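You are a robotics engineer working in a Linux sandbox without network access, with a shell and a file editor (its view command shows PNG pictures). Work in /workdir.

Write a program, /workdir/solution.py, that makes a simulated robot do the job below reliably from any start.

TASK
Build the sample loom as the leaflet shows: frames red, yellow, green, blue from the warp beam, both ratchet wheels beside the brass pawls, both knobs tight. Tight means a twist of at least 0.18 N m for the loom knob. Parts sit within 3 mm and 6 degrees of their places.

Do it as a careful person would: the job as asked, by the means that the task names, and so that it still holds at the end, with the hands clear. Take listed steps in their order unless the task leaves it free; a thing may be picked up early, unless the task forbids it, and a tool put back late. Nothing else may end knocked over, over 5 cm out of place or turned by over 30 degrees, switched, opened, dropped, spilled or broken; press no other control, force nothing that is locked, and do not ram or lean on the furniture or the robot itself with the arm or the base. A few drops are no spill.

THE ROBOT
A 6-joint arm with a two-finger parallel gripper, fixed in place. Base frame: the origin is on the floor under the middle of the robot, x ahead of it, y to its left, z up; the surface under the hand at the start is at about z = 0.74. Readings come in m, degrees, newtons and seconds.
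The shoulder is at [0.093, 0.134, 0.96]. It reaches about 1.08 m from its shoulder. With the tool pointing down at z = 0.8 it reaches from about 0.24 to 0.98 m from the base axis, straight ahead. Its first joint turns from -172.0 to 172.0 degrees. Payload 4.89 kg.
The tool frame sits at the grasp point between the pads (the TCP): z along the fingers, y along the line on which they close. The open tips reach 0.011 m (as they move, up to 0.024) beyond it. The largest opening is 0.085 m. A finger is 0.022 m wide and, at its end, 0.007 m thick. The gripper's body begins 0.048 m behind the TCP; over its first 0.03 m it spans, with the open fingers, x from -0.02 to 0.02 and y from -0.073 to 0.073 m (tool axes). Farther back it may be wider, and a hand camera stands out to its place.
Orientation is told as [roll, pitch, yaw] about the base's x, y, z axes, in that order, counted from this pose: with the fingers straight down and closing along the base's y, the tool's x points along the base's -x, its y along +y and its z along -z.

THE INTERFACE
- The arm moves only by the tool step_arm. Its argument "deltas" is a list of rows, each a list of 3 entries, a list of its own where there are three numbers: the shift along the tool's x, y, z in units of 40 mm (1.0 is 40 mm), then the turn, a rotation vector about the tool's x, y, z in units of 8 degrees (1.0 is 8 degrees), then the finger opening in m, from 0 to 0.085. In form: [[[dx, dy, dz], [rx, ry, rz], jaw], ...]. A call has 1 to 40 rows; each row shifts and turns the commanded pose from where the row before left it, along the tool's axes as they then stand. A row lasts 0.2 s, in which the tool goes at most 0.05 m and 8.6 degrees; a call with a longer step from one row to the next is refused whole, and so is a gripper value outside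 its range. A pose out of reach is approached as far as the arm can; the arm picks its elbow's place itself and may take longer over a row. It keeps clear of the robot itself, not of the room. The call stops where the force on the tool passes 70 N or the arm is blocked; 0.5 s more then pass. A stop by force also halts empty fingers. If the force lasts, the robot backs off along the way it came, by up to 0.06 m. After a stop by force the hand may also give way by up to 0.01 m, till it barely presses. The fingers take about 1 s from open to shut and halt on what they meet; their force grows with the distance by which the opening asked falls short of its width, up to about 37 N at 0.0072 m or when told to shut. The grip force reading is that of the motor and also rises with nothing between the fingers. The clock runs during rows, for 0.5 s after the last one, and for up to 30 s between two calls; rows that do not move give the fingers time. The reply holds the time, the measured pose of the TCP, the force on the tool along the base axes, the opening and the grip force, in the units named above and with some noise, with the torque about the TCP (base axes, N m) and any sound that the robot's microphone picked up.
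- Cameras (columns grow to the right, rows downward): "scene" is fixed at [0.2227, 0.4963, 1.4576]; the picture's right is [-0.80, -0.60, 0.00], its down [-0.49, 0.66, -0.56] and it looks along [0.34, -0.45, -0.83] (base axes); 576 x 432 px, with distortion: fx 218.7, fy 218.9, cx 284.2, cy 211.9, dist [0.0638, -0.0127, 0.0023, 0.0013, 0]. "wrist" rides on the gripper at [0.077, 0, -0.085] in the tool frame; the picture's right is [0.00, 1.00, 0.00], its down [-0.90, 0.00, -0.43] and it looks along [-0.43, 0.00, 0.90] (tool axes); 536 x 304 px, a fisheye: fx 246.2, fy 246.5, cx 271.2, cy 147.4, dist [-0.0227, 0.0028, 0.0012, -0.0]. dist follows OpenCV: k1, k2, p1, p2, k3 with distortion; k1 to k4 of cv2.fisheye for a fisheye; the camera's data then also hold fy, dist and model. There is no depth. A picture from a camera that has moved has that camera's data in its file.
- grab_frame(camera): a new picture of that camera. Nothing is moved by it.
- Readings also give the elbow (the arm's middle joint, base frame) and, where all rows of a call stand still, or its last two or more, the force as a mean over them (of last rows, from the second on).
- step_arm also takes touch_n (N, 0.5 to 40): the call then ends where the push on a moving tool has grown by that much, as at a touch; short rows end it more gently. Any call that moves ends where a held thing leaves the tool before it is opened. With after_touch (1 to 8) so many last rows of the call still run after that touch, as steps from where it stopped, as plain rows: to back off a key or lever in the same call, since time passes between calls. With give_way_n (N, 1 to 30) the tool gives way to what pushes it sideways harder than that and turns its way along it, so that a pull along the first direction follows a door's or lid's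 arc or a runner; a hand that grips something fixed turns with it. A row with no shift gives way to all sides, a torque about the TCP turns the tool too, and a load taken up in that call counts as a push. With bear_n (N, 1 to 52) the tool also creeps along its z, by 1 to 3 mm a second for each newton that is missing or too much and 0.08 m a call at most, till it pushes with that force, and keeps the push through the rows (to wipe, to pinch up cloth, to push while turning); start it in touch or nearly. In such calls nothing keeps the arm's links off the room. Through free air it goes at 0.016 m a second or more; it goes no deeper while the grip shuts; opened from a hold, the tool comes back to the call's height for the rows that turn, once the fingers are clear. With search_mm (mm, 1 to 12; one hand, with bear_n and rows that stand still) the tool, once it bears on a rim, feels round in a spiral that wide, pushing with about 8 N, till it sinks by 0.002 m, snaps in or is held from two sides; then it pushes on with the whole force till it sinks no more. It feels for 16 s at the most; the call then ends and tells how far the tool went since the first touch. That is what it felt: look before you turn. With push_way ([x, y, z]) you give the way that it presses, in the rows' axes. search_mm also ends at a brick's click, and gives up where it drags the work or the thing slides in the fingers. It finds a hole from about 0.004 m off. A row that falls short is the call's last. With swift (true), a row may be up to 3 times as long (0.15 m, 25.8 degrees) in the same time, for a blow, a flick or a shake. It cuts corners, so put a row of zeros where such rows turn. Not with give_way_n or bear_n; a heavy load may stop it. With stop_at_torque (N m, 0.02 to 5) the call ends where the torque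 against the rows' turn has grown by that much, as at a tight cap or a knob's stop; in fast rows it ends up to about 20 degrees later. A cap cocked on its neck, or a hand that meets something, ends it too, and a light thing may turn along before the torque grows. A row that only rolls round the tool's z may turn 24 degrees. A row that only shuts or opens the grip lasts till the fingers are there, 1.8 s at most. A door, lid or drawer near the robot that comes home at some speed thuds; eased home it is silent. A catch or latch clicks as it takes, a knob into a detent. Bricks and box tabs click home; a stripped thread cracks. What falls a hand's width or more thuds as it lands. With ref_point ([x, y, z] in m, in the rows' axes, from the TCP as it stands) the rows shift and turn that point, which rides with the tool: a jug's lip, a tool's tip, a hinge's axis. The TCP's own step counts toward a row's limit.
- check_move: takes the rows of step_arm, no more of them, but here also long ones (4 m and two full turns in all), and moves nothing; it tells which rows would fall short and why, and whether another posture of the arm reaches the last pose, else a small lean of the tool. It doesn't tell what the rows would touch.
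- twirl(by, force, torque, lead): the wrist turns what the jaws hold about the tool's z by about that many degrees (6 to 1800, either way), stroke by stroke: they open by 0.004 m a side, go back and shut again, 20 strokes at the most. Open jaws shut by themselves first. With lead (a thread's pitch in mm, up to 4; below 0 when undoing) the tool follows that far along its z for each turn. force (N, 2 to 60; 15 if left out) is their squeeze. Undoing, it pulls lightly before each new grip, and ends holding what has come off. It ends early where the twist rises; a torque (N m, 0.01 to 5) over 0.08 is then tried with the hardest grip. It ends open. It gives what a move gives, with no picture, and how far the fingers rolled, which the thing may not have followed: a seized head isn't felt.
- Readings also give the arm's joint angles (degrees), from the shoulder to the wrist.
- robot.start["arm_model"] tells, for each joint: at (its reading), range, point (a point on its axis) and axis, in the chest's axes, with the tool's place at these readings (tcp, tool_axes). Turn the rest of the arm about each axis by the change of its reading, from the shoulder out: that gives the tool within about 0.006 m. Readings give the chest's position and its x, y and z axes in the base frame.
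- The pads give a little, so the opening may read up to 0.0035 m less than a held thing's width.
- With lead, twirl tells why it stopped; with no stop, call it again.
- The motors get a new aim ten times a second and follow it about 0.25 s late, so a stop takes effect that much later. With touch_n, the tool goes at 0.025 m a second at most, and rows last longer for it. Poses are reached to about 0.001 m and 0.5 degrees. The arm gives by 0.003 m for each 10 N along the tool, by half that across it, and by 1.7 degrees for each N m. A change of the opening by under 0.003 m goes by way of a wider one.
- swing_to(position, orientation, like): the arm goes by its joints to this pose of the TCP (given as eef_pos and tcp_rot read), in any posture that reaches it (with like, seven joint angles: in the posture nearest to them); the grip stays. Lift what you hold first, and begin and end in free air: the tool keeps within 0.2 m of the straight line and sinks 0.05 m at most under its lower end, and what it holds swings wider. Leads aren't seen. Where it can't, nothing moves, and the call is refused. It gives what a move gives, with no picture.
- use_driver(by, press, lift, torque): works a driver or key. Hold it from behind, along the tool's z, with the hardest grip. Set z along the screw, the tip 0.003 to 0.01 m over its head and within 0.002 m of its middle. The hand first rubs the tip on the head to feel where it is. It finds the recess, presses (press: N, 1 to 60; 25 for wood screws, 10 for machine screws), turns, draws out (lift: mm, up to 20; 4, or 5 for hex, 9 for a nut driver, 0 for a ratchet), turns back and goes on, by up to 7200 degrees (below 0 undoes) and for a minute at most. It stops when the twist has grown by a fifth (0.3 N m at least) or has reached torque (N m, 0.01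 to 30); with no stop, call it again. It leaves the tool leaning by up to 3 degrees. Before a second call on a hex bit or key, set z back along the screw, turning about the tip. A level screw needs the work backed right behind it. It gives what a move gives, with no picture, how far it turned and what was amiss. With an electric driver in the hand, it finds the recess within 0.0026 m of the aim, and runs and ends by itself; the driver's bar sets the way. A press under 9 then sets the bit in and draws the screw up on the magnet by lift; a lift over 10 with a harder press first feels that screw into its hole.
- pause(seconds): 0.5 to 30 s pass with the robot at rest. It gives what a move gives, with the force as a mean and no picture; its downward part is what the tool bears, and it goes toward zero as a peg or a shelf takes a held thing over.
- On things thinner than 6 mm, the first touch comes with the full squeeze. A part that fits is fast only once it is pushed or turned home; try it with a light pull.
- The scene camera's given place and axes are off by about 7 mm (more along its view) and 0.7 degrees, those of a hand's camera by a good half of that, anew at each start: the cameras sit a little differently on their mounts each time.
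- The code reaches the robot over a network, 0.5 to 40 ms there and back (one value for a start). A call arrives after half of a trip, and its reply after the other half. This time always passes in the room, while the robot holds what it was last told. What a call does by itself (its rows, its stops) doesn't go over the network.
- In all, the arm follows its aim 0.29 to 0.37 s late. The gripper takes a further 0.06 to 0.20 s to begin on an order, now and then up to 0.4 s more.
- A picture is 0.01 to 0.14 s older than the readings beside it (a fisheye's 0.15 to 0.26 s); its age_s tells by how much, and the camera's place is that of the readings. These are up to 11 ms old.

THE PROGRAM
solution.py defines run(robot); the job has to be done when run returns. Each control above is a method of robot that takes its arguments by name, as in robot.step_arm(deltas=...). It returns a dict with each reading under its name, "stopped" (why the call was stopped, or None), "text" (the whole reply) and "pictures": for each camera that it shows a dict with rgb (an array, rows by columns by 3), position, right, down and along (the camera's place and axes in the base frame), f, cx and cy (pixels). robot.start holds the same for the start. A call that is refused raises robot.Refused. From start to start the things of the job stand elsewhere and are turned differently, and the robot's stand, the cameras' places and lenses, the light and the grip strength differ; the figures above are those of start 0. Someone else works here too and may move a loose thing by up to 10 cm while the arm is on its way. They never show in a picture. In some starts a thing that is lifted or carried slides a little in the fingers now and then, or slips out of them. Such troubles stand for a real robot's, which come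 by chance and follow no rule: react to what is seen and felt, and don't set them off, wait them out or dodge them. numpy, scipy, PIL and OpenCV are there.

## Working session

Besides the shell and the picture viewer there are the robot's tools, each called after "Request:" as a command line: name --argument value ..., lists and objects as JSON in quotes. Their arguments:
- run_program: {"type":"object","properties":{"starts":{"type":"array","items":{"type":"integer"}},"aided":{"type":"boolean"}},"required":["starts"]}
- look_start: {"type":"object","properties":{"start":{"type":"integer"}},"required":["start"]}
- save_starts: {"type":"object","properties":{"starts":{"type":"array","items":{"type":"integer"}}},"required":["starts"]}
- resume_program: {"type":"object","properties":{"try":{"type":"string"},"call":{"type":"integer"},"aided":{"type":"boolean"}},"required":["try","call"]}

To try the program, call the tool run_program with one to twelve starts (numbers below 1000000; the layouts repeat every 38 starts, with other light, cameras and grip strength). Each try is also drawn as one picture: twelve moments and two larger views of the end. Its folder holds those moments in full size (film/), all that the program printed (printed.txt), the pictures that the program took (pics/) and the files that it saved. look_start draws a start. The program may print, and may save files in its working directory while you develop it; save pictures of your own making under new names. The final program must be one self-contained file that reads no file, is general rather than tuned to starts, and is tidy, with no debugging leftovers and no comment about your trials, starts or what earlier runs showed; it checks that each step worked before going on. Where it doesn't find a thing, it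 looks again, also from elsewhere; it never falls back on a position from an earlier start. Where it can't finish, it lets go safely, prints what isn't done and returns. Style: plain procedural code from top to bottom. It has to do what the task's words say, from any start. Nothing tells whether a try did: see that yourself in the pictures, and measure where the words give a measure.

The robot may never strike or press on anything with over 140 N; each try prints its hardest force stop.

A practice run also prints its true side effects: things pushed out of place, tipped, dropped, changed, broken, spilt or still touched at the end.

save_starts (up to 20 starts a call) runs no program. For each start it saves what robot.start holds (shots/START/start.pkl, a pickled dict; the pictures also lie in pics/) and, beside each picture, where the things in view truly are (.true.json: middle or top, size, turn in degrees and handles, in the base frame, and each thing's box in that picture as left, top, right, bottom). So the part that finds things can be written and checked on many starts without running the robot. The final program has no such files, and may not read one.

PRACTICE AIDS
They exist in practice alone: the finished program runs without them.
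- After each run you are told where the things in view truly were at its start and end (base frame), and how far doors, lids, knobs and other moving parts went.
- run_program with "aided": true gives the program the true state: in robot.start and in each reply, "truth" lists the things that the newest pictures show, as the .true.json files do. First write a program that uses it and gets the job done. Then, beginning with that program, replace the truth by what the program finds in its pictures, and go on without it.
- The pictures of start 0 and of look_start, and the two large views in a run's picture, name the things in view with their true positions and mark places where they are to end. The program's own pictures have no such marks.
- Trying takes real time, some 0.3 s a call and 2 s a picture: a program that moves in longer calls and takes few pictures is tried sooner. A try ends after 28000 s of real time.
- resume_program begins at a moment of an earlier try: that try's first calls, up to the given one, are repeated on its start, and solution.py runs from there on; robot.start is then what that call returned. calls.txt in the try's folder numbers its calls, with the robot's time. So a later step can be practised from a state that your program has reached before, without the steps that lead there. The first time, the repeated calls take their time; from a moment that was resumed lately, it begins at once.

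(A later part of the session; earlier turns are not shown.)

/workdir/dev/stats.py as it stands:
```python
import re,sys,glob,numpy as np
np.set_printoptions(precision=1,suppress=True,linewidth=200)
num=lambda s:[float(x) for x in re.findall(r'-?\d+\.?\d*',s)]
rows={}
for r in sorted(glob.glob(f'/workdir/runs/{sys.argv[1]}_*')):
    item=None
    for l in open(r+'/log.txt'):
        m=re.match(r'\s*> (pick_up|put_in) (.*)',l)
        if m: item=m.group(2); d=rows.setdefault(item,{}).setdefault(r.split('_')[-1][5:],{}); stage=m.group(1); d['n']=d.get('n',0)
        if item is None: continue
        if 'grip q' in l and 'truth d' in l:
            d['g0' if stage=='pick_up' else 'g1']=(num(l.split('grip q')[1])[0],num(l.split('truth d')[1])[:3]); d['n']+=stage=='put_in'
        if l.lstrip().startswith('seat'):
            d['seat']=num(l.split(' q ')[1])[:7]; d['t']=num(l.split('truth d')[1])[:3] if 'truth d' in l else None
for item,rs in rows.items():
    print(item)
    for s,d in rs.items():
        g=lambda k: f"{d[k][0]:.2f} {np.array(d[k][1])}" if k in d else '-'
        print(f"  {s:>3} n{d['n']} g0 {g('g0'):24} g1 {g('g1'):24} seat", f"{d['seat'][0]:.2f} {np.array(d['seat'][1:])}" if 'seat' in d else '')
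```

Request:
run_program --starts '[6]' --aided true

```text
start 6: the program ran to its end; ended at 262 s after 117 calls; force stops 0; side effects: none; picture: runs/020_start6/film.png
truly, at the start (base frame, m): loom frame middle [0.458, -0.317, 0.808], turned -155.0 degrees; red heddle frame middle [0.729, -0.212, 0.793], turned -135.0 degrees; yellow heddle frame middle [0.822, -0.118, 0.793], turned -135.0 degrees; green heddle frame middle [0.698, -0.243, 0.793], turned -135.0 degrees; blue heddle frame middle [0.791, -0.149, 0.793], turned -135.0 degrees; reed middle [0.76, -0.18, 0.785], turned -135.0 degrees; warp beam middle [0.35, -0.533, 0.773], turned -134.0 degrees; take-up roller middle [0.183, -0.706, 0.766], turned -159.0 degrees; cross beam middle [0.675, -0.096, 0.758], turned -45.0 degrees; cross beam middle [0.633, -0.053, 0.758], turned -45.0 degrees; reed rail middle [0.262, -0.626, 0.757], turned -134.0 degrees; castle board middle [0.152, -0.725, 0.746], turned 48.0 degrees; loom knob middle [0.222, -0.454, 0.758], turned -23.0 degrees; loom knob middle [0.084, -0.538, 0.758], turned 32.0 degrees; beam board middle [0.251, -0.573, 0.76], turned -134.0 degrees
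truly, at the end (base frame, m): loom frame middle [0.458, -0.317, 0.808], turned -155.0 degrees; red heddle frame middle [0.474, -0.553, 0.744], turned -119.0 degrees; yellow heddle frame middle [0.822, -0.118, 0.793], turned -135.0 degrees; green heddle frame middle [0.698, -0.243, 0.793], turned -135.0 degrees; blue heddle frame middle [0.791, -0.149, 0.793], turned -135.0 degrees; reed middle [0.587, -0.533, 0.744], turned 117.0 degrees; warp beam middle [0.35, -0.533, 0.773], turned -134.0 degrees; take-up roller middle [0.183, -0.706, 0.766], turned -159.0 degrees; cross beam middle [0.675, -0.096, 0.758], turned -45.0 degrees; cross beam middle [0.633, -0.053, 0.758], turned -45.0 degrees; reed rail middle [0.262, -0.626, 0.757], turned -134.0 degrees; castle board middle [0.152, -0.725, 0.746], turned 48.0 degrees; loom knob middle [0.222, -0.454, 0.758], turned -23.0 degrees; loom knob middle [0.084, -0.538, 0.758], turned 32.0 degrees; loom leaflet middle [0.743, -0.614, 0.873], turned -138.0 degrees; beam board middle [0.251, -0.573, 0.76], turned -134.0 degrees
```

```bash
cd /workdir && grep -E "POKE|FLAT|DRAG|etback" runs/020_start6/log.txt; grep -A1 "DRAG from" runs/020_start6/log.txt | cut -c1-200
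```

```text
FLAT [ 488.23 -536.53  743.28] yaw -44.53 tilt 0.8
POKE bar 7.610633682558987
POKE centre 4.610633682558984
POKE inside 4.610633682558984
DRAG from truth d [-0.77  1.47 -0.72] dyaw 2.5 tilt 90
DRAG to truth d [14.23 16.47 -0.72] dyaw -15.5 tilt 90
FLAT [ 606.18 -505.85  743.48] yaw -36.22 tilt 0.3
POKE bar 7.510633682558998
POKE centre 4.3106336825590175
POKE inside 4.610633682558984
DRAG from truth d [-0.82  1.15 -0.52] dyaw -3.2 tilt 90
DRAG to truth d [19.18 27.15 -0.52] dyaw -45.2 tilt 90
DRAG from truth d [-0.77  1.47 -0.72] dyaw 2.5 tilt 90
#68 step_arm rows 15 {} t 170.6 p [ 484.2 -541.3  770.4] r [-0.3, 0.1, -44.6] F [0.1, -0.2, -0.1] T [0.01, 0.02, 0.0] gap 0.0 21.5 
--
DRAG from truth d [-0.82  1.15 -0.52] dyaw -3.2 tilt 90
#115 step_arm rows 15 {} t 260.4 p [ 599.  -516.7  771.8] r [0.2, 0.0, -36.0] F [1.5, 2.4, 4.6] T [0.07, -0.02, -0.02] gap 0.3 21.9 
```

```bash
cd /workdir && python3 dev/stats.py 017 | grep -v "heddle\|^reed$" | awk '/^[a-z]/{name=$0} /seat/{print name, $0}' | grep -v "^take-up.*n0" | sed -e 's/  */ /g' | awk '!/^ /' | cut -c1-140 | grep -v "^take-up roller.*xx" | head -90
```

```text
warp beam 0 n1 g0 0.52 [ 0.4 -0.2 0.2] g1 0.48 [ 1.3 1.2 -0.2] seat 0.73 [-0.6 0. 0.8 0. 1.5 -0.1]
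warp beam 14 n1 g0 0.37 [ 1.3 -1.3 -1.4] g1 0.42 [-2.3 -1.2 -0.3] seat 0.73 [ 0.3 -0.4 -0.5 0. 0.7 -0. ]
warp beam 17 n1 g0 0.38 [-1.3 1.8 -1.4] g1 0.37 [-2. -1.6 -1. ] seat 0.67 [ 0.9 0.2 0.4 -0. -1. -0.3]
warp beam 19 n1 g0 0.56 [ 1.2 -1.6 0.3] g1 0.61 [ 0.5 -2.5 0. ] seat 0.70 [ 0.2 0.6 1.1 -0. 1.5 0.1]
warp beam 41 n1 g0 0.38 [ 0.8 -0.9 0.3] g1 0.47 [ 0.8 1.6 -0.6] seat 0.72 [-0.1 0.5 -0.1 0. 0.9 0.2]
warp beam 5 n1 g0 0.50 [ 1. -1.4 -0.8] g1 0.44 [-0.4 2.5 -0.9] seat 0.70 [ 0.1 -0.4 1.1 -0. 2.4 -0.1]
warp beam 9 n1 g0 0.52 [ 2. -0.9 0.6] g1 0.55 [-1.5 -1.3 0.6] seat 0.74 [-0.8 0.6 0.2 0. 1.3 -0.1]
take-up roller 0 n1 g0 0.50 [ 1.2 -0.5 -2.1] g1 0.46 [ 1.5 -0.4 -2. ] seat 0.59 [-0.2 -0.7 -1.5 -0. -0.5 0.1]
take-up roller 14 n1 g0 0.42 [ 0.7 1.4 -1.4] g1 0.43 [-0.5 0.4 -3.5] seat 0.51 [ 0.9 -0.8 -2.2 0. 0.2 0. ]
take-up roller 17 n1 g0 0.58 [ 1. -1.4 -1.4] g1 0.49 [-1.1 -1. -1.1] seat 0.52 [-0.1 0.9 -0.8 -0. -0.1 -0.1]
take-up roller 19 n1 g0 0.42 [ 1.3 -2.3 -2.1] g1 0.56 [ 1.8 -2.6 -2.1] seat 0.60 [-0.3 -0.4 -2.3 -0. 0. -0.2]
take-up roller 41 n1 g0 0.48 [-1.4 -1.1 -1.9] g1 0.40 [ 1.7 1.8 -1.8] seat 0.49 [ 1.1 0.8 -0.8 -0. -0.1 0.2]
take-up roller 5 n1 g0 0.48 [ 0.2 -1.4 -2.3] g1 0.44 [-0.5 3.1 -1.8] seat 0.62 [ 0.3 -1.2 -0. 0. 1.5 0.1]
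take-up roller 9 n1 g0 0.56 [ 0.5 0.1 -6.3] g1 0.50 [ 0.5 0.5 -8. ] seat 0.52 [ 2.6 0.1 -2.6 -0. 0.8 -0.2]
take-up roller 0 n1 g0 0.87 [-0.4 0.4 -1.6] g1 0.87 [ 0.6 0.4 -2. ] seat 0.86 [-0.6 0.6 -2. -0. 1.1 0.2]
take-up roller 14 n2 g0 0.96 [0.6 0.5 0.9] g1 0.98 [-0.5 -0.1 -0.6] seat 0.75 [ 2. -0.6 -0.5 0. -1.1 0. ]
take-up roller 17 n1 g0 0.81 [-0.5 0.3 1.4] g1 0.76 [ 0.8 0.3 -0.2] seat 0.79 [-1.2 0.1 0.1 0. 1. 0.1]
take-up roller 19 n1 g0 0.71 [-0.2 0.6 2.1] g1 0.68 [0.8 0.7 2.2] seat 0.68 [-1.3 0.1 -2.3 -0. 0.2 -0.1]
take-up roller 41 n1 g0 0.83 [ 0.1 0.4 -1.4] g1 0.82 [-0.2 0.3 -0.6] seat 0.75 [-0.1 -0.2 -1.5 0. -0.6 0.4]
take-up roller 5 n1 g0 0.97 [ 0.1 0.6 -1.7] g1 0.91 [ 0.1 0.5 -2.6] seat 0.73 [-0.5 0. -1.7 -0. -0.3 0.2]
take-up roller 9 n1 g0 0.85 [ 0.5 -0.1 -0.8] g1 0.84 [ 0.8 -0.2 -1.6] seat 0.83 [ 0.6 0.4 -1.2 -0. 0.7 -0.1]
take-up roller 0 n1 g0 0.91 [-1.2 0.5 1.1] g1 0.92 [-1.1 0.1 0.7] seat 0.80 [-1.9 -0.1 -1.4 0. -0.2 -0.3]
take-up roller 14 n14 g0 0.99 [0.4 1.2 1.8] g1 0.95 [-0.2 -0. 0.7] seat 0.75 [ 2.4 -0.2 0.8 0. -0.8 -0.1]
take-up roller 17 n10 g0 0.79 [ 0.5 -0. -0.1] g1 0.78 [ 0.8 -0.3 -0.5] seat 0.74 [-1.4 -0.2 0.3 0. 1. 0.2]
take-up roller 19 n1 g0 0.79 [ 1. -1.4 0.2] g1 0.83 [ 0.3 -1.6 -0.9] seat 0.98 [-1.4 0.2 -1.5 0.3 2. -0.3]
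take-up roller 41 n1 g0 0.80 [0.3 0. 0.1] g1 0.79 [-0.2 -0.1 0.5] seat 0.89 [-0.6 -0.2 -0.3 0. 0.1 -0.1]
take-up roller 5 n1 g0 0.95 [-0. 0.6 -1.9] g1 1.00 [-0.1 0.7 -0.1] seat 0.70 [-0.9 -0.1 -1.1 0. -0.3 -0.1]
take-up roller 9 n4 g0 0.93 [-0.1 -1.1 0.3] g1 0.86 [-0.2 -0.4 0.5] seat 0.92 [ 1.2 -0.5 -0.5 -0.2 -0.8 -0.1]
take-up roller 0 n1 g0 0.92 [-0.5 -0.4 -2.5] g1 0.91 [-0.8 -0.1 -1. ] seat 0.74 [-1.8 -0. -1.4 0. 0.4 -0.1]
take-up roller 14 n10 g0 0.96 [ 0.2 -0.3 -0.9] g1 0.91 [-0.1 0.5 -2.2] seat 0.74 [ 2.1 0.1 -0.7 -0. -0.8 0.2]
take-up roller 17 n5 g0 0.77 [ 1.1 -0.2 -0.4] g1 0.79 [0.4 0. 0.7] seat 0.61 [-1.4 0.5 -0.7 0.1 0.8 -0.2]
take-up roller 19 n8 g0 0.74 [-0.1 0.6 2.2] g1 0.78 [ 0.3 -0.2 3. ] seat 
take-up roller 41 n1 g0 0.79 [-0.5 1.1 -3.2] g1 0.83 [ 0.8 0.3 -3.2] seat 0.75 [-0.6 0.6 -1.7 -0. -0.4 0.1]
take-up roller 5 n2 g0 0.90 [-0.1 1. 1. ] g1 0.98 [-0.4 0.8 1.2] seat 0.71 [ 1.2 0. -0.8 0. -0.5 -0.4]
take-up roller 9 n1 g0 0.91 [1.1 0.8 0.2] g1 0.95 [ 0.8 -1.4 0.6] seat 0.78 [-1.9 -0.3 -0.7 0.1 0.6 -0. ]
take-up roller 0 n11 g0 0.88 [-0.3 0.3 0.2] g1 0.88 [-0.8 -0.5 1.6] seat 0.81 [-1.7 0.1 -1.2 0. 0.2 0. ]
take-up roller 14 n1 g0 0.90 [ 0.1 0.6 -0.2] g1 0.87 [ 0.1 0.8 -1.7] seat 0.80 [ 1.7 -0. 0.3 -0. -1.1 0. ]
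take-up roller 17 n5 g0 0.76 [0.5 0.2 0.9] g1 0.79 [ 0. 0.2 -0.3] seat 0.76 [-1.8 0.2 -0.7 0. 1. 0.2]
take-up roller 41 n1 g0 0.67 [ 0. -0. -3.4] g1 0.74 [ 0.5 0.3 -1.7] seat 0.87 [-1.9 0.4 -1.1 -0. 1. 0.2]
take-up roller 5 n5 g0 0.89 [-0. 0.9 0.9] g1 0.95 [0.2 0.9 0.9] seat 0.67 [ 1.3 0.1 0. -0. -1.3 0.4]
take-up roller 9 n2 g0 0.87 [0.6 0.1 0.6] g1 0.81 [ 0.5 -1. -1.5] seat 0.79 [-2.5 0.2 -0.4 -0. 0.6 0.1]
take-up roller 0 n1 g0 0.66 [-2.4 2. 0.2] g1 0.90 [-0.7 0.5 0.7] seat 0.84 [ 0.1 0.3 -2. -0. -0.7 0.2]
take-up roller 14 n1 g0 0.84 [-0.3 0.8 -1.8] g1 0.94 [0.4 0.6 0.7] seat 0.76 [-1.1 0.2 0.3 -0. -1.4 0.5]
take-up roller 17 n1 g0 0.51 [-1.3 -0.2 -1.4] g1 0.80 [-0.5 -0.6 -2.7] seat 0.87 [ 1.8 0.6 -1.3 -0.1 0.5 -0.1]
take-up roller 41 n1 g0 0.62 [-0.9 1.7 -0.5] g1 0.74 [ 0.5 1.2 -2.7] seat 0.85 [-1.1 0.4 -1.4 -0. 0.2 0.2]
take-up roller 5 n1 g0 0.69 [ 1. 0.2 -1.2] g1 0.86 [ 0.1 0.1 -1.2] seat 0.73 [ 1.2 0.2 -2. -0. -0.2 -0.1]
take-up roller 9 n1 g0 0.78 [ 0.9 -0.7 -1. ] g1 0.93 [-0.4 -0.7 -0.3] seat 0.73 [ 1.9 0.8 -1.7 -0.1 0.9 -0.1]
reed rail 0 n1 g0 0.72 [-0.4 0.3 -1.7] g1 0.58 [-0.3 0.3 -0.8] seat 0.79 [-0.3 -0.1 -0.1 -0. -0.4 0.1]
reed rail 14 n1 g0 0.75 [ 0.3 -0. -1.3] g1 0.60 [-0.4 0.6 0.3] seat 0.70 [-0.5 0.3 1.8 0. -1.1 -0. ]
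reed rail 17 n1 g0 0.67 [ 0.1 -0.1 -1.5] g1 0.73 [ 0.2 -0.5 -0.6] seat 0.72 [-1. -0.5 0.6 -0. -0.2 0.2]
reed rail 41 n1 g0 0.70 [-0.2 0.5 -0.6] g1 0.58 [-0.3 0.6 -1.1] seat 0.74 [-0.1 -0.2 1.2 -0. 0.1 -0.3]
reed rail 5 n1 g0 0.76 [ 0.6 0.7 -1.4] g1 0.64 [-0. 0.7 -0.9] seat 0.85 [-0.5 -0.1 -0. 0. 0.5 0.2]
reed rail 9 n1 g0 0.74 [ 0.5 -1. -0.9] g1 0.64 [ 0.8 -0.7 -0.8] seat 0.77 [ 0.1 0.7 1.1 -0. 0.6 0.1]
back cross beam 0 n1 g0 0.73 [-1.3 0. -1.1] g1 0.68 [-0.8 0.1 -0.9] seat 0.93 [ 0.8 0.2 0. -0. 0.1 0.2]
back cross beam 14 n1 g0 0.73 [-0.6 0.2 -0.8] g1 0.75 [-0.3 0.5 -0.9] seat 0.94 [-0.9 0.7 0.2 -0. -0.2 -0.1]
back cross beam 17 n1 g0 0.92 [ 0.3 -0.4 -0.5] g1 0.83 [ 0.3 -0.3 -0.7] seat 0.94 [-0.6 0.1 0.6 -0. 0.2 -0. ]
back cross beam 41 n1 g0 0.77 [-0.2 0.7 -1.5] g1 0.78 [-0.6 0.3 -1.3] seat 0.95 [ 0.3 -0.2 -0.7 0. -0.4 -0.2]
back cross beam 5 n1 g0 0.70 [-0. 1.1 -1.4] g1 0.69 [ 0. 0. -0.9] seat 0.96 [-0.3 -0.8 -1. 0.1 0.6 -0.1]
back cross beam 9 n1 g0 0.75 [ 0.5 -0.4 -1.1] g1 0.75 [ 0.8 -0.5 -0.7] seat 0.93 [-0.7 0.9 -0.8 -0. -0.5 0. ]
front cross beam 0 n1 g0 0.71 [-0.5 -0.1 -0.8] g1 0.67 [-0.6 0.1 -1.3] seat 0.96 [ 0.4 1.3 -0.5 -0. -0.5 -0.1]
front cross beam 14 n1 g0 0.70 [-0.1 0.7 -2. ] g1 0.64 [-0.6 0.1 -2.3] seat 0.86 [-0.8 -0.1 -0.9 0. 0.3 -0.2]
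front cross beam 17 n1 g0 0.90 [ 0.4 0.2 -0.2] g1 0.74 [-0. -0.3 -1.2] seat 0.89 [-0.1 0.1 0.2 0. 0.1 -0.3]
front cross beam 41 n1 g0 0.83 [-0.3 0.6 -1.5] g1 0.85 [-0.5 0.2 -1.6] seat 0.91 [ 0. -0.2 -0.8 -0. -0.5 -0.3]
front cross beam 5 n1 g0 0.77 [-0. 0.8 -1.6] g1 0.75 [-0.5 0.8 -1. ] seat 0.86 [ 1.3 0.1 -0.1 -0. 0.3 0.2]
front cross beam 9 n2 g0 0.71 [ 0.9 -0.5 -2.3] g1 0.60 [ 0.9 -0.7 -1.8] seat 0.91 [-0.7 0.7 -0.7 -0. -0.3 0. ]
castle board 0 n1 g0 0.87 [-0.1 0.4 -0.6] g1 0.80 [-0.8 0.1 -1.3] seat 0.95 [ 0.9 -0.3 0. 0.1 0.1 -0.1]
castle board 14 n1 g0 0.86 [ 0.8 0.4 -0.6] g1 0.74 [-0.1 0.2 -1. ] seat 0.94 [ 0.9 -0.3 0.4 0.1 -0.1 -0. ]
castle board 17 n1 g0 0.84 [ 0.1 0.3 -1.1] g1 0.72 [ 0.3 -0.5 -0.1] seat 0.91 [-1.2 0.7 1.1 0. 0.3 -0. ]
castle board 41 n1 g0 0.87 [-0.3 0.3 -0.8] g1 0.76 [ 0. 0.5 -0.7] seat 0.94 [ 0.2 -0.8 -0.1 0.3 -0.3 -0. ]
castle board 5 n1 g0 0.81 [-0.5 0.8 -1.2] g1 0.58 [-0.3 0.3 -1.1] seat 0.84 [ 0.3 -0.6 0.2 -0. 0.6 -0.1]
castle board 9 n1 g0 0.90 [ 0.1 -0.9 -1. ] g1 0.85 [ 1.1 -0.7 -0.7] seat 0.92 [-0.8 0.6 -0.1 -0.1 -0.2 -0.1]
first knob 0 n1 g0 0.60 [-0.6 -0.8 -1.6] g1 0.66 [ 0.9 -0.4 -1.4] seat 0.69 [ 1.1 -0.4 -2.3 -0. 0.8 -0. ]
first knob 14 n1 g0 0.56 [-0.1 0.3 -0.8] g1 0.52 [ 0.4 -1.1 -2.2] seat 0.62 [ 0.5 1. -2.2 -0. -0. -0. ]
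first knob 17 n1 g0 0.44 [ 1.7 -0.9 1. ] g1 0.62 [ 0.3 -1. -1.3] seat 0.74 [-0.5 1.1 -2.9 0.1 0.4 0. ]
first knob 41 n1 g0 0.50 [-0.1 -0.1 -0.9] g1 0.56 [ 0.9 -0.1 -0.7] seat 0.70 [ 0.3 -0.6 -1.9 0.1 0.8 -0. ]
first knob 5 n1 g0 0.43 [ 0.2 1.6 -1.3] g1 0.76 [ 1.1 -0.3 -1.9] seat 0.72 [-0.5 -0.4 -2.3 -0. -0.3 0. ]
first knob 9 n1 g0 0.70 [-0.2 -1.4 -1.7] g1 0.59 [ 0.9 -1.3 -1.8] seat 0.70 [ 0.1 0.1 -1.3 0.1 1.2 0. ]
second knob 0 n1 g0 0.52 [ 0.2 -0.5 -1.5] g1 0.67 [ 0.4 -0.8 -2. ] seat 0.76 [ 0.1 -0.4 -1.3 -0. -0.9 -0. ]
second knob 14 n1 g0 0.62 [-1.1 -0.4 -1.7] g1 0.54 [ 0.8 -0.6 -2.7] seat 0.62 [-0.4 0.8 -2.4 -0. -0.3 -0. ]
second knob 17 n1 g0 0.54 [ 1.1 -1.1 -1.4] g1 0.59 [ 1.5 -1.5 -2.1] seat 0.61 [-0.1 1. -2.2 0.1 -0.3 0. ]
second knob 41 n1 g0 0.56 [-0.9 -0.3 -0.8] g1 0.63 [ 0.3 -0.8 -1.9] seat 0.67 [-0. -0.1 -0.7 -0.1 0.9 0. ]
second knob 5 n1 g0 0.69 [ 1.6 0.4 -1.9] g1 0.60 [ 1.6 -0.7 -2.5] seat 0.67 [-1.1 -0.2 -2.1 0.1 0.8 -0. ]
second knob 9 n1 g0 0.58 [ 0.9 -1.1 -1.7] g1 0.51 [ 2.2 -1. -2. ] seat 0.61 [-0.2 0.2 -1.4 0.1 -0.1 -0. ]
```

```bash
cd /workdir && ls && ls src dev && wc -l src/*.py && cat build.sh && cat src/a_head.py src/b_models.py
```

```text
build.sh
dev
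pics
runs
shots
solution.py
src
start0
tab.py
dev:
P.json
ba.py
cam.py
col.py
ex1.py
ex2.py
ex3.py
ex4.py
h17.npy
lib0.py
loomfit.py
loomopt.py
meas.py
resume.py
show.sh
slides.py
src_v1
src_v2
src_v3
stats.py
t_cal.py
t_cal2.py
t_cal3.py
t_dims.py
t_find.py
t_grip.py
t_hand.py
t_lost.py
t_tip.py
t_tip2.py
t_tip3.py
t_tumble.py
tools.py
tries.py
x1.py
x2.py
x3.py
x4.py
x5.py
x6.py
x7.py
z_debug.py

src:
a_head.py
b_models.py
c_vision.py
d_find.py
e_motion.py
f_survey.py
g_pick.py
h_place.py
k_run.py
   72 src/a_head.py
  177 src/b_models.py
  233 src/c_vision.py
  232 src/d_find.py
  199 src/e_motion.py
  104 src/f_survey.py
  271 src/g_pick.py
  125 src/h_place.py
   64 src/k_run.py
 1477 total
#!/bin/bash
# build.sh [final | extra.py]
cd /workdir
cat src/*.py > solution.py
if [ "$1" != final ]; then
  echo "WRAPPED='pick_up locate put_in let_go travel survey get_bearings tighten set_down look_for_loom look_around look_everywhere find_loom_again drag_clear lay_flat stand_up screw_on final_check'.split()" >> solution.py
  cat dev/z_debug.py >> solution.py
  [ -n "$1" ] && cat "$1" >> solution.py
fi
python3 -c "import ast;ast.parse(open('solution.py').read())" && wc -l solution.py
"""Builds the sample loom: rollers, heddle frames, reed, reed rail, cross beams, castle board, knobs.

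Everything is found with the wrist camera, by fitting the edges of solid models to its pictures.
Poses are 4 x 4 matrices in metres; the models are written in millimetres.
"""
from itertools import product
from types import SimpleNamespace

import cv2
import numpy as np
from scipy import ndimage
from scipy.spatial.transform import Rotation

MM = 0.001
DEG = np.pi / 180
TABLE_Z = 0.74
UP = np.array([0.0, 0.0, 1.0])


# ---------------------------------------------------------------- poses

def shift(x=0.0, y=0.0, z=0.0):
    pose = np.eye(4)
    pose[:3, 3] = x, y, z
    return pose


def turn(axis, degrees):
    pose = np.eye(4)
    pose[:3, :3] = Rotation.from_euler(axis, degrees, degrees=True).as_matrix()
    return pose


def twist(six):
    """The pose of a shift followed by a rotation vector."""
    pose = shift(*six[:3])
    pose[:3, :3] = cv2.Rodrigues(np.array(six[3:], float))[0]
    return pose


def raised(pose, height):
    return shift(z=height) @ pose


def untwist(pose):
    return np.r_[pose[:3, 3], Rotation.from_matrix(pose[:3, :3]).as_rotvec()]


def inverse(pose):
    return np.linalg.inv(pose)


def carry(pose, points):
    return np.asarray(points) @ pose[:3, :3].T + pose[:3, 3]


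def unit(vectors):
    return vectors / (np.linalg.norm(vectors, axis=-1, keepdims=True) + 1e-12)


def heading(vector):
    return np.degrees(np.arctan2(vector[1], vector[0]))


def wrap(degrees):
    return (degrees + 180) % 360 - 180


def angle_between(a, b):
    return np.degrees(np.arccos(np.clip(unit(a) @ unit(b), -1, 1)))


# ---------------------------------------------------------------- models

# A colour is log(red / green), log(blue / green) and log(green), each counted from the table's grey:
# first its usual value, then how far it strays. "any" stands for whatever lies behind a thing.
COLOURS = {
    "any": ((0, 0, 0), (99, 99, 99)),
    "wood": ((0.27, -0.33, -0.15), (0.11, 0.15, 0.8)),
    "walnut": ((0.21, -0.07, -0.65), (0.10, 0.11, 0.45)),
    "yarn": ((-0.14, 0.37, -0.7), (0.10, 0.15, 0.5)),
    "red": ((0.70, -0.02, -0.65), (0.22, 0.13, 0.6)),
    "yellow": ((0.16, -0.65, 0.1), (0.11, 0.30, 0.6)),
    "green": ((-0.35, -0.24, -0.25), (0.15, 0.15, 0.6)),
    "blue": ((-0.27, 0.46, -0.5), (0.14, 0.17, 0.6)),
    "black": ((0.03, 0.05, -0.9), (0.07, 0.08, 0.42)),
    "knob": ((0.08, 0.04, -0.8), (0.07, 0.08, 0.5)),
    "brass": ((0.17, -0.45, -0.4), (0.12, 0.25, 0.8)),
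    "steel": ((0.03, 0.0, 0.0), (0.15, 0.2, 1.5)),
    "hole": ((0.2, -0.15, -1.2), (0.4, 0.4, 1.2)),
    "paper": ((0.0, 0.03, 0.55), (0.10, 0.12, 0.3)),
    "table": ((0.0, 0.0, -0.05), (0.05, 0.06, 0.45)),
}
COLOUR_NAMES = list(COLOURS)
COLOUR_MEAN = np.array([COLOURS[name][0] for name in COLOUR_NAMES], np.float32)
COLOUR_SPREAD = np.array([COLOURS[name][1] for name in COLOUR_NAMES], np.float32)


def box(x, y, z, colour, axis=-1):
    """A box between these limits; with an axis, the cylinder along it that fills the box."""
    limits = np.sort(np.array([x, y, z], float), axis=1) * MM
    return SimpleNamespace(low=limits[:, 0], high=limits[:, 1], colour=COLOUR_NAMES.index(colour), axis=axis)


def rod(x, diameter, colour):
    return box(x, (-diameter / 2, diameter / 2), (-diameter / 2, diameter / 2), colour, axis=0)


def peg(x, y, z, diameter, colour):
    return box((x - diameter / 2, x + diameter / 2), (y - diameter / 2, y + diameter / 2), z, colour, axis=2)


def model(solids, spacing, fewest=2):
    """The solids with points along their edges and rims, and the edges' directions there."""
    points, tangents = [], []
    for solid in solids:
        middle, half = (solid.low + solid.high) / 2, (solid.high - solid.low) / 2
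        for along in range(3) if solid.axis < 0 else [solid.axis]:
            a, b, c = np.roll(np.eye(3), -along, axis=0)
            if solid.axis < 0:
                count = max(fewest, round(2 * half[along] / (spacing * MM)))
                steps = (np.arange(count) + 0.5) / count * 2 - 1
                for corner in (b + c, b - c, c - b, -b - c):
                    points.append(middle + (steps[:, None] * a + corner) * half)
                    tangents.append(np.tile(a, (count, 1)))
            else:
                count = max(12, round(2 * np.pi * (half @ b) / (spacing * MM)))
                angles = np.arange(count)[:, None] * 2 * np.pi / count
                for end in (a, -a):
                    points.append(middle + (end + np.cos(angles) * b + np.sin(angles) * c) * half)
                    tangents.append(np.cos(angles) * c - np.sin(angles) * b)
    low, high = np.min([s.low for s in solids], axis=0), np.max([s.high for s in solids], axis=0)
    return SimpleNamespace(solids=solids, points=np.vstack(points), tangents=np.vstack(tangents),
                           spacing=spacing * MM, low=low, high=high)


def distance_to(shape, points):
    """How far these points in the model's frame are from its solids; below 0 inside them."""
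    least = np.inf
    for solid in shape.solids:
        offset, half = np.abs(points - (solid.low + solid.high) / 2), (solid.high - solid.low) / 2
        beyond = offset - half
        if solid.axis >= 0:
            radial = np.linalg.norm(np.delete(offset, solid.axis, axis=1), axis=1)
            beyond = np.c_[beyond[:, solid.axis], radial - half[solid.axis - 1]]
        least = np.minimum(least, np.linalg.norm(np.maximum(beyond, 0), axis=1) + np.minimum(beyond.max(axis=1), 0))
    return least


def loom_model():
    """x runs from the warp beam to the take-up roller, z up from the table; the pawls are on the -y side."""
    solids = [box((-151, 151), (-82, 82), (0, 17), "wood")]
    ribs = [-61] + [slot + side * 4.6 for slot in (-45, -25, -5, 15) for side in (-1, 1)] + [31]
    for side in (1, -1):
        wall, inner = (side * 66, side * 82), (side * 57.2, side * 66)
        solids += [box((-151, 151), wall, (17, 39), "wood"), box((-61, 31), wall, (57, 117), "wood"),
                   box((-61, 31), inner, (17, 31), "wood"), box((52, 74), wall, (57, 96.6), "walnut"),
                   peg(-15, side * 74, (117, 136), 5.5, "steel"), peg(63, side * 74, (96.6, 109.5), 5, "steel")]
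        solids += [box(x, wall, (39, 57), "wood") for x in ((-151, -105.8), (-94.2, 96.8), (108.4, 151))]
        solids += [box(ribs[i:i + 2], inner, (31, 116), "wood") for i in range(0, 10, 2)]
        for end in (1, -1):
            solids += [box((end * 129.2, end * 151), wall, (57, 81), "wood"),
                       peg(end * 140, side * 74, (81, 93.6), 5, "steel"),
                       box((63 + end * 4.8, 63 + end * 11), inner, (17, 96.6), "walnut")]
    return model(solids, 5)


def roller_model(*winding):
    """x runs along the axle, the ratchet wheel is at -x."""
    return model([*winding, rod((-62, 62), 28, "wood"), rod((-86, 86), 10, "steel"), rod((-90, -86), 30, "brass")], 3)


def frame_model(height, colour):
    """Two bars and two posts; the notches where they meet stand for the bevelled corners."""
    top = height / 2
    return model([box((-62.4, 62.4), (-4, 4), (side * top, side * (top - 10.3)), colour) for side in (1, -1)]
                 + [box((side * 64.7, side * 54.7), (-4, 4), (2.3 - top, top - 2.3), colour) for side in (1, -1)], 3, 12)


def bar_model(width, height, colour):
    holes = [peg(x, 0, (-height / 2 - 0.05, height / 2 + 0.05), 7.4, "hole") for x in (-74, 74)]
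    return model([box((-86, 86), (-width / 2, width / 2), (-height / 2, height / 2), colour)] + holes, 2.5)


def part(name, kind, shape, x, z, drop, y=0):
    """x, y and z give the part's place in the loom; it goes down into that place from drop higher up.

    Its rests are the ways in which it can lie, each with the quarter turns that bring it upright.
    """
    body = shape.solids[0]
    half = body.high if kind == "roller" else shape.high
    rests = [(0, np.eye(4))]
    if kind != "roller":
        rests += [(2 if kind == "knob" else 0, turn("x", 180)), (1, turn("y", 90)), (1, turn("y", -90))]
    if kind in ("frame", "bar"):
        rests += [(2, turn("x", 90)), (2, turn("x", -90))]
    return SimpleNamespace(name=name, kind=kind, shape=shape, colour=body.colour, half=half, rests=rests,
                           place=shift(x * MM, y * MM, z * MM) @ turn("z", 90), drop=drop * MM,
                           pose=None, strayed_to=None, done=False)


def spun(item, pose, direction):
    """A round part's pose, turned about its own axis till its y lies nearest to this direction."""
    x, y, z = direction @ pose[:3, :3]
    if item.kind == "roller":
        return pose @ turn("x", heading([y, z]))
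    return pose @ turn("z", heading([y, -x])) if item.kind == "knob" else pose


def stance(item, pose):
    """How the part lies: its quarter turns from upright, its frame turned z upward, and that frame's turn back."""
    pose = spun(item, pose, np.cross(UP, pose[:3, 2 if item.kind == "knob" else 0]))
    turns, rest = max(item.rests, key=lambda option: (pose @ option[1].T)[2, 2] + 0.2 * (option[0] == 0))
    return turns, pose @ rest.T, rest


def half_sizes(item, rest):
    return np.abs(rest[:3, :3]) @ item.half


def parts_list():
    """The parts in the leaflet's order."""
    beam = bar_model(22, 18, "wood")
    knob = model([peg(0, 0, (-4, 9), 27.3, "knob"), peg(0, 0, (-9, -4), 18, "knob"),
                  peg(0, 0, (-9.05, 9.05), 7.4, "hole")], 1.5)
    return [part("warp beam", "roller", roller_model(rod((-49.5, 49.5), 41.3, "yarn")), -100, 44.8, 18),
            part("take-up roller", "roller", roller_model(), 102.6, 44.8, 18),
            part("red heddle frame", "frame", frame_model(80, "red"), -45, 71.8, 85),
            part("yellow heddle frame", "frame", frame_model(80, "yellow"), -25, 71.8, 85),
            part("green heddle frame", "frame", frame_model(80, "green"), -5, 71.8, 85),
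            part("blue heddle frame", "frame", frame_model(80, "blue"), 15, 71.8, 85),
            part("reed", "frame", frame_model(64, "black"), 63, 63.8, 65),
            part("reed rail", "bar", bar_model(20, 16, "walnut"), 63, 105.4, 12),
            part("back cross beam", "bar", beam, -140, 90.8, 12),
            part("front cross beam", "bar", beam, 140, 90.8, 12),
            part("castle board", "bar", bar_model(50, 12, "wood"), -15, 123.8, 18),
            part("first knob", "knob", knob, -15, 138.8, 6, y=74),
            part("second knob", "knob", knob, -15, 138.8, 6, y=-74)]


LOOM = loom_model()
LOOM_BULK = model([box((-153, 153), (-86, 84), (0, 60), "wood")]
                  + [box(x, (side * 56, side * 84), (0, top), "wood") for side in (1, -1)
                     for x, top in (((-63, 33), 118), ((50, 76), 108), ((128, 153), 92), ((-153, -128), 92))], 20)
LEAFLET = model([box((-210, 210), (0, 310), (-3, 0), "paper")], 10)
LEAFLET_SLOPE = 59
BENCH_LENGTH, BENCH_DEPTH = 1.32, 0.78
```

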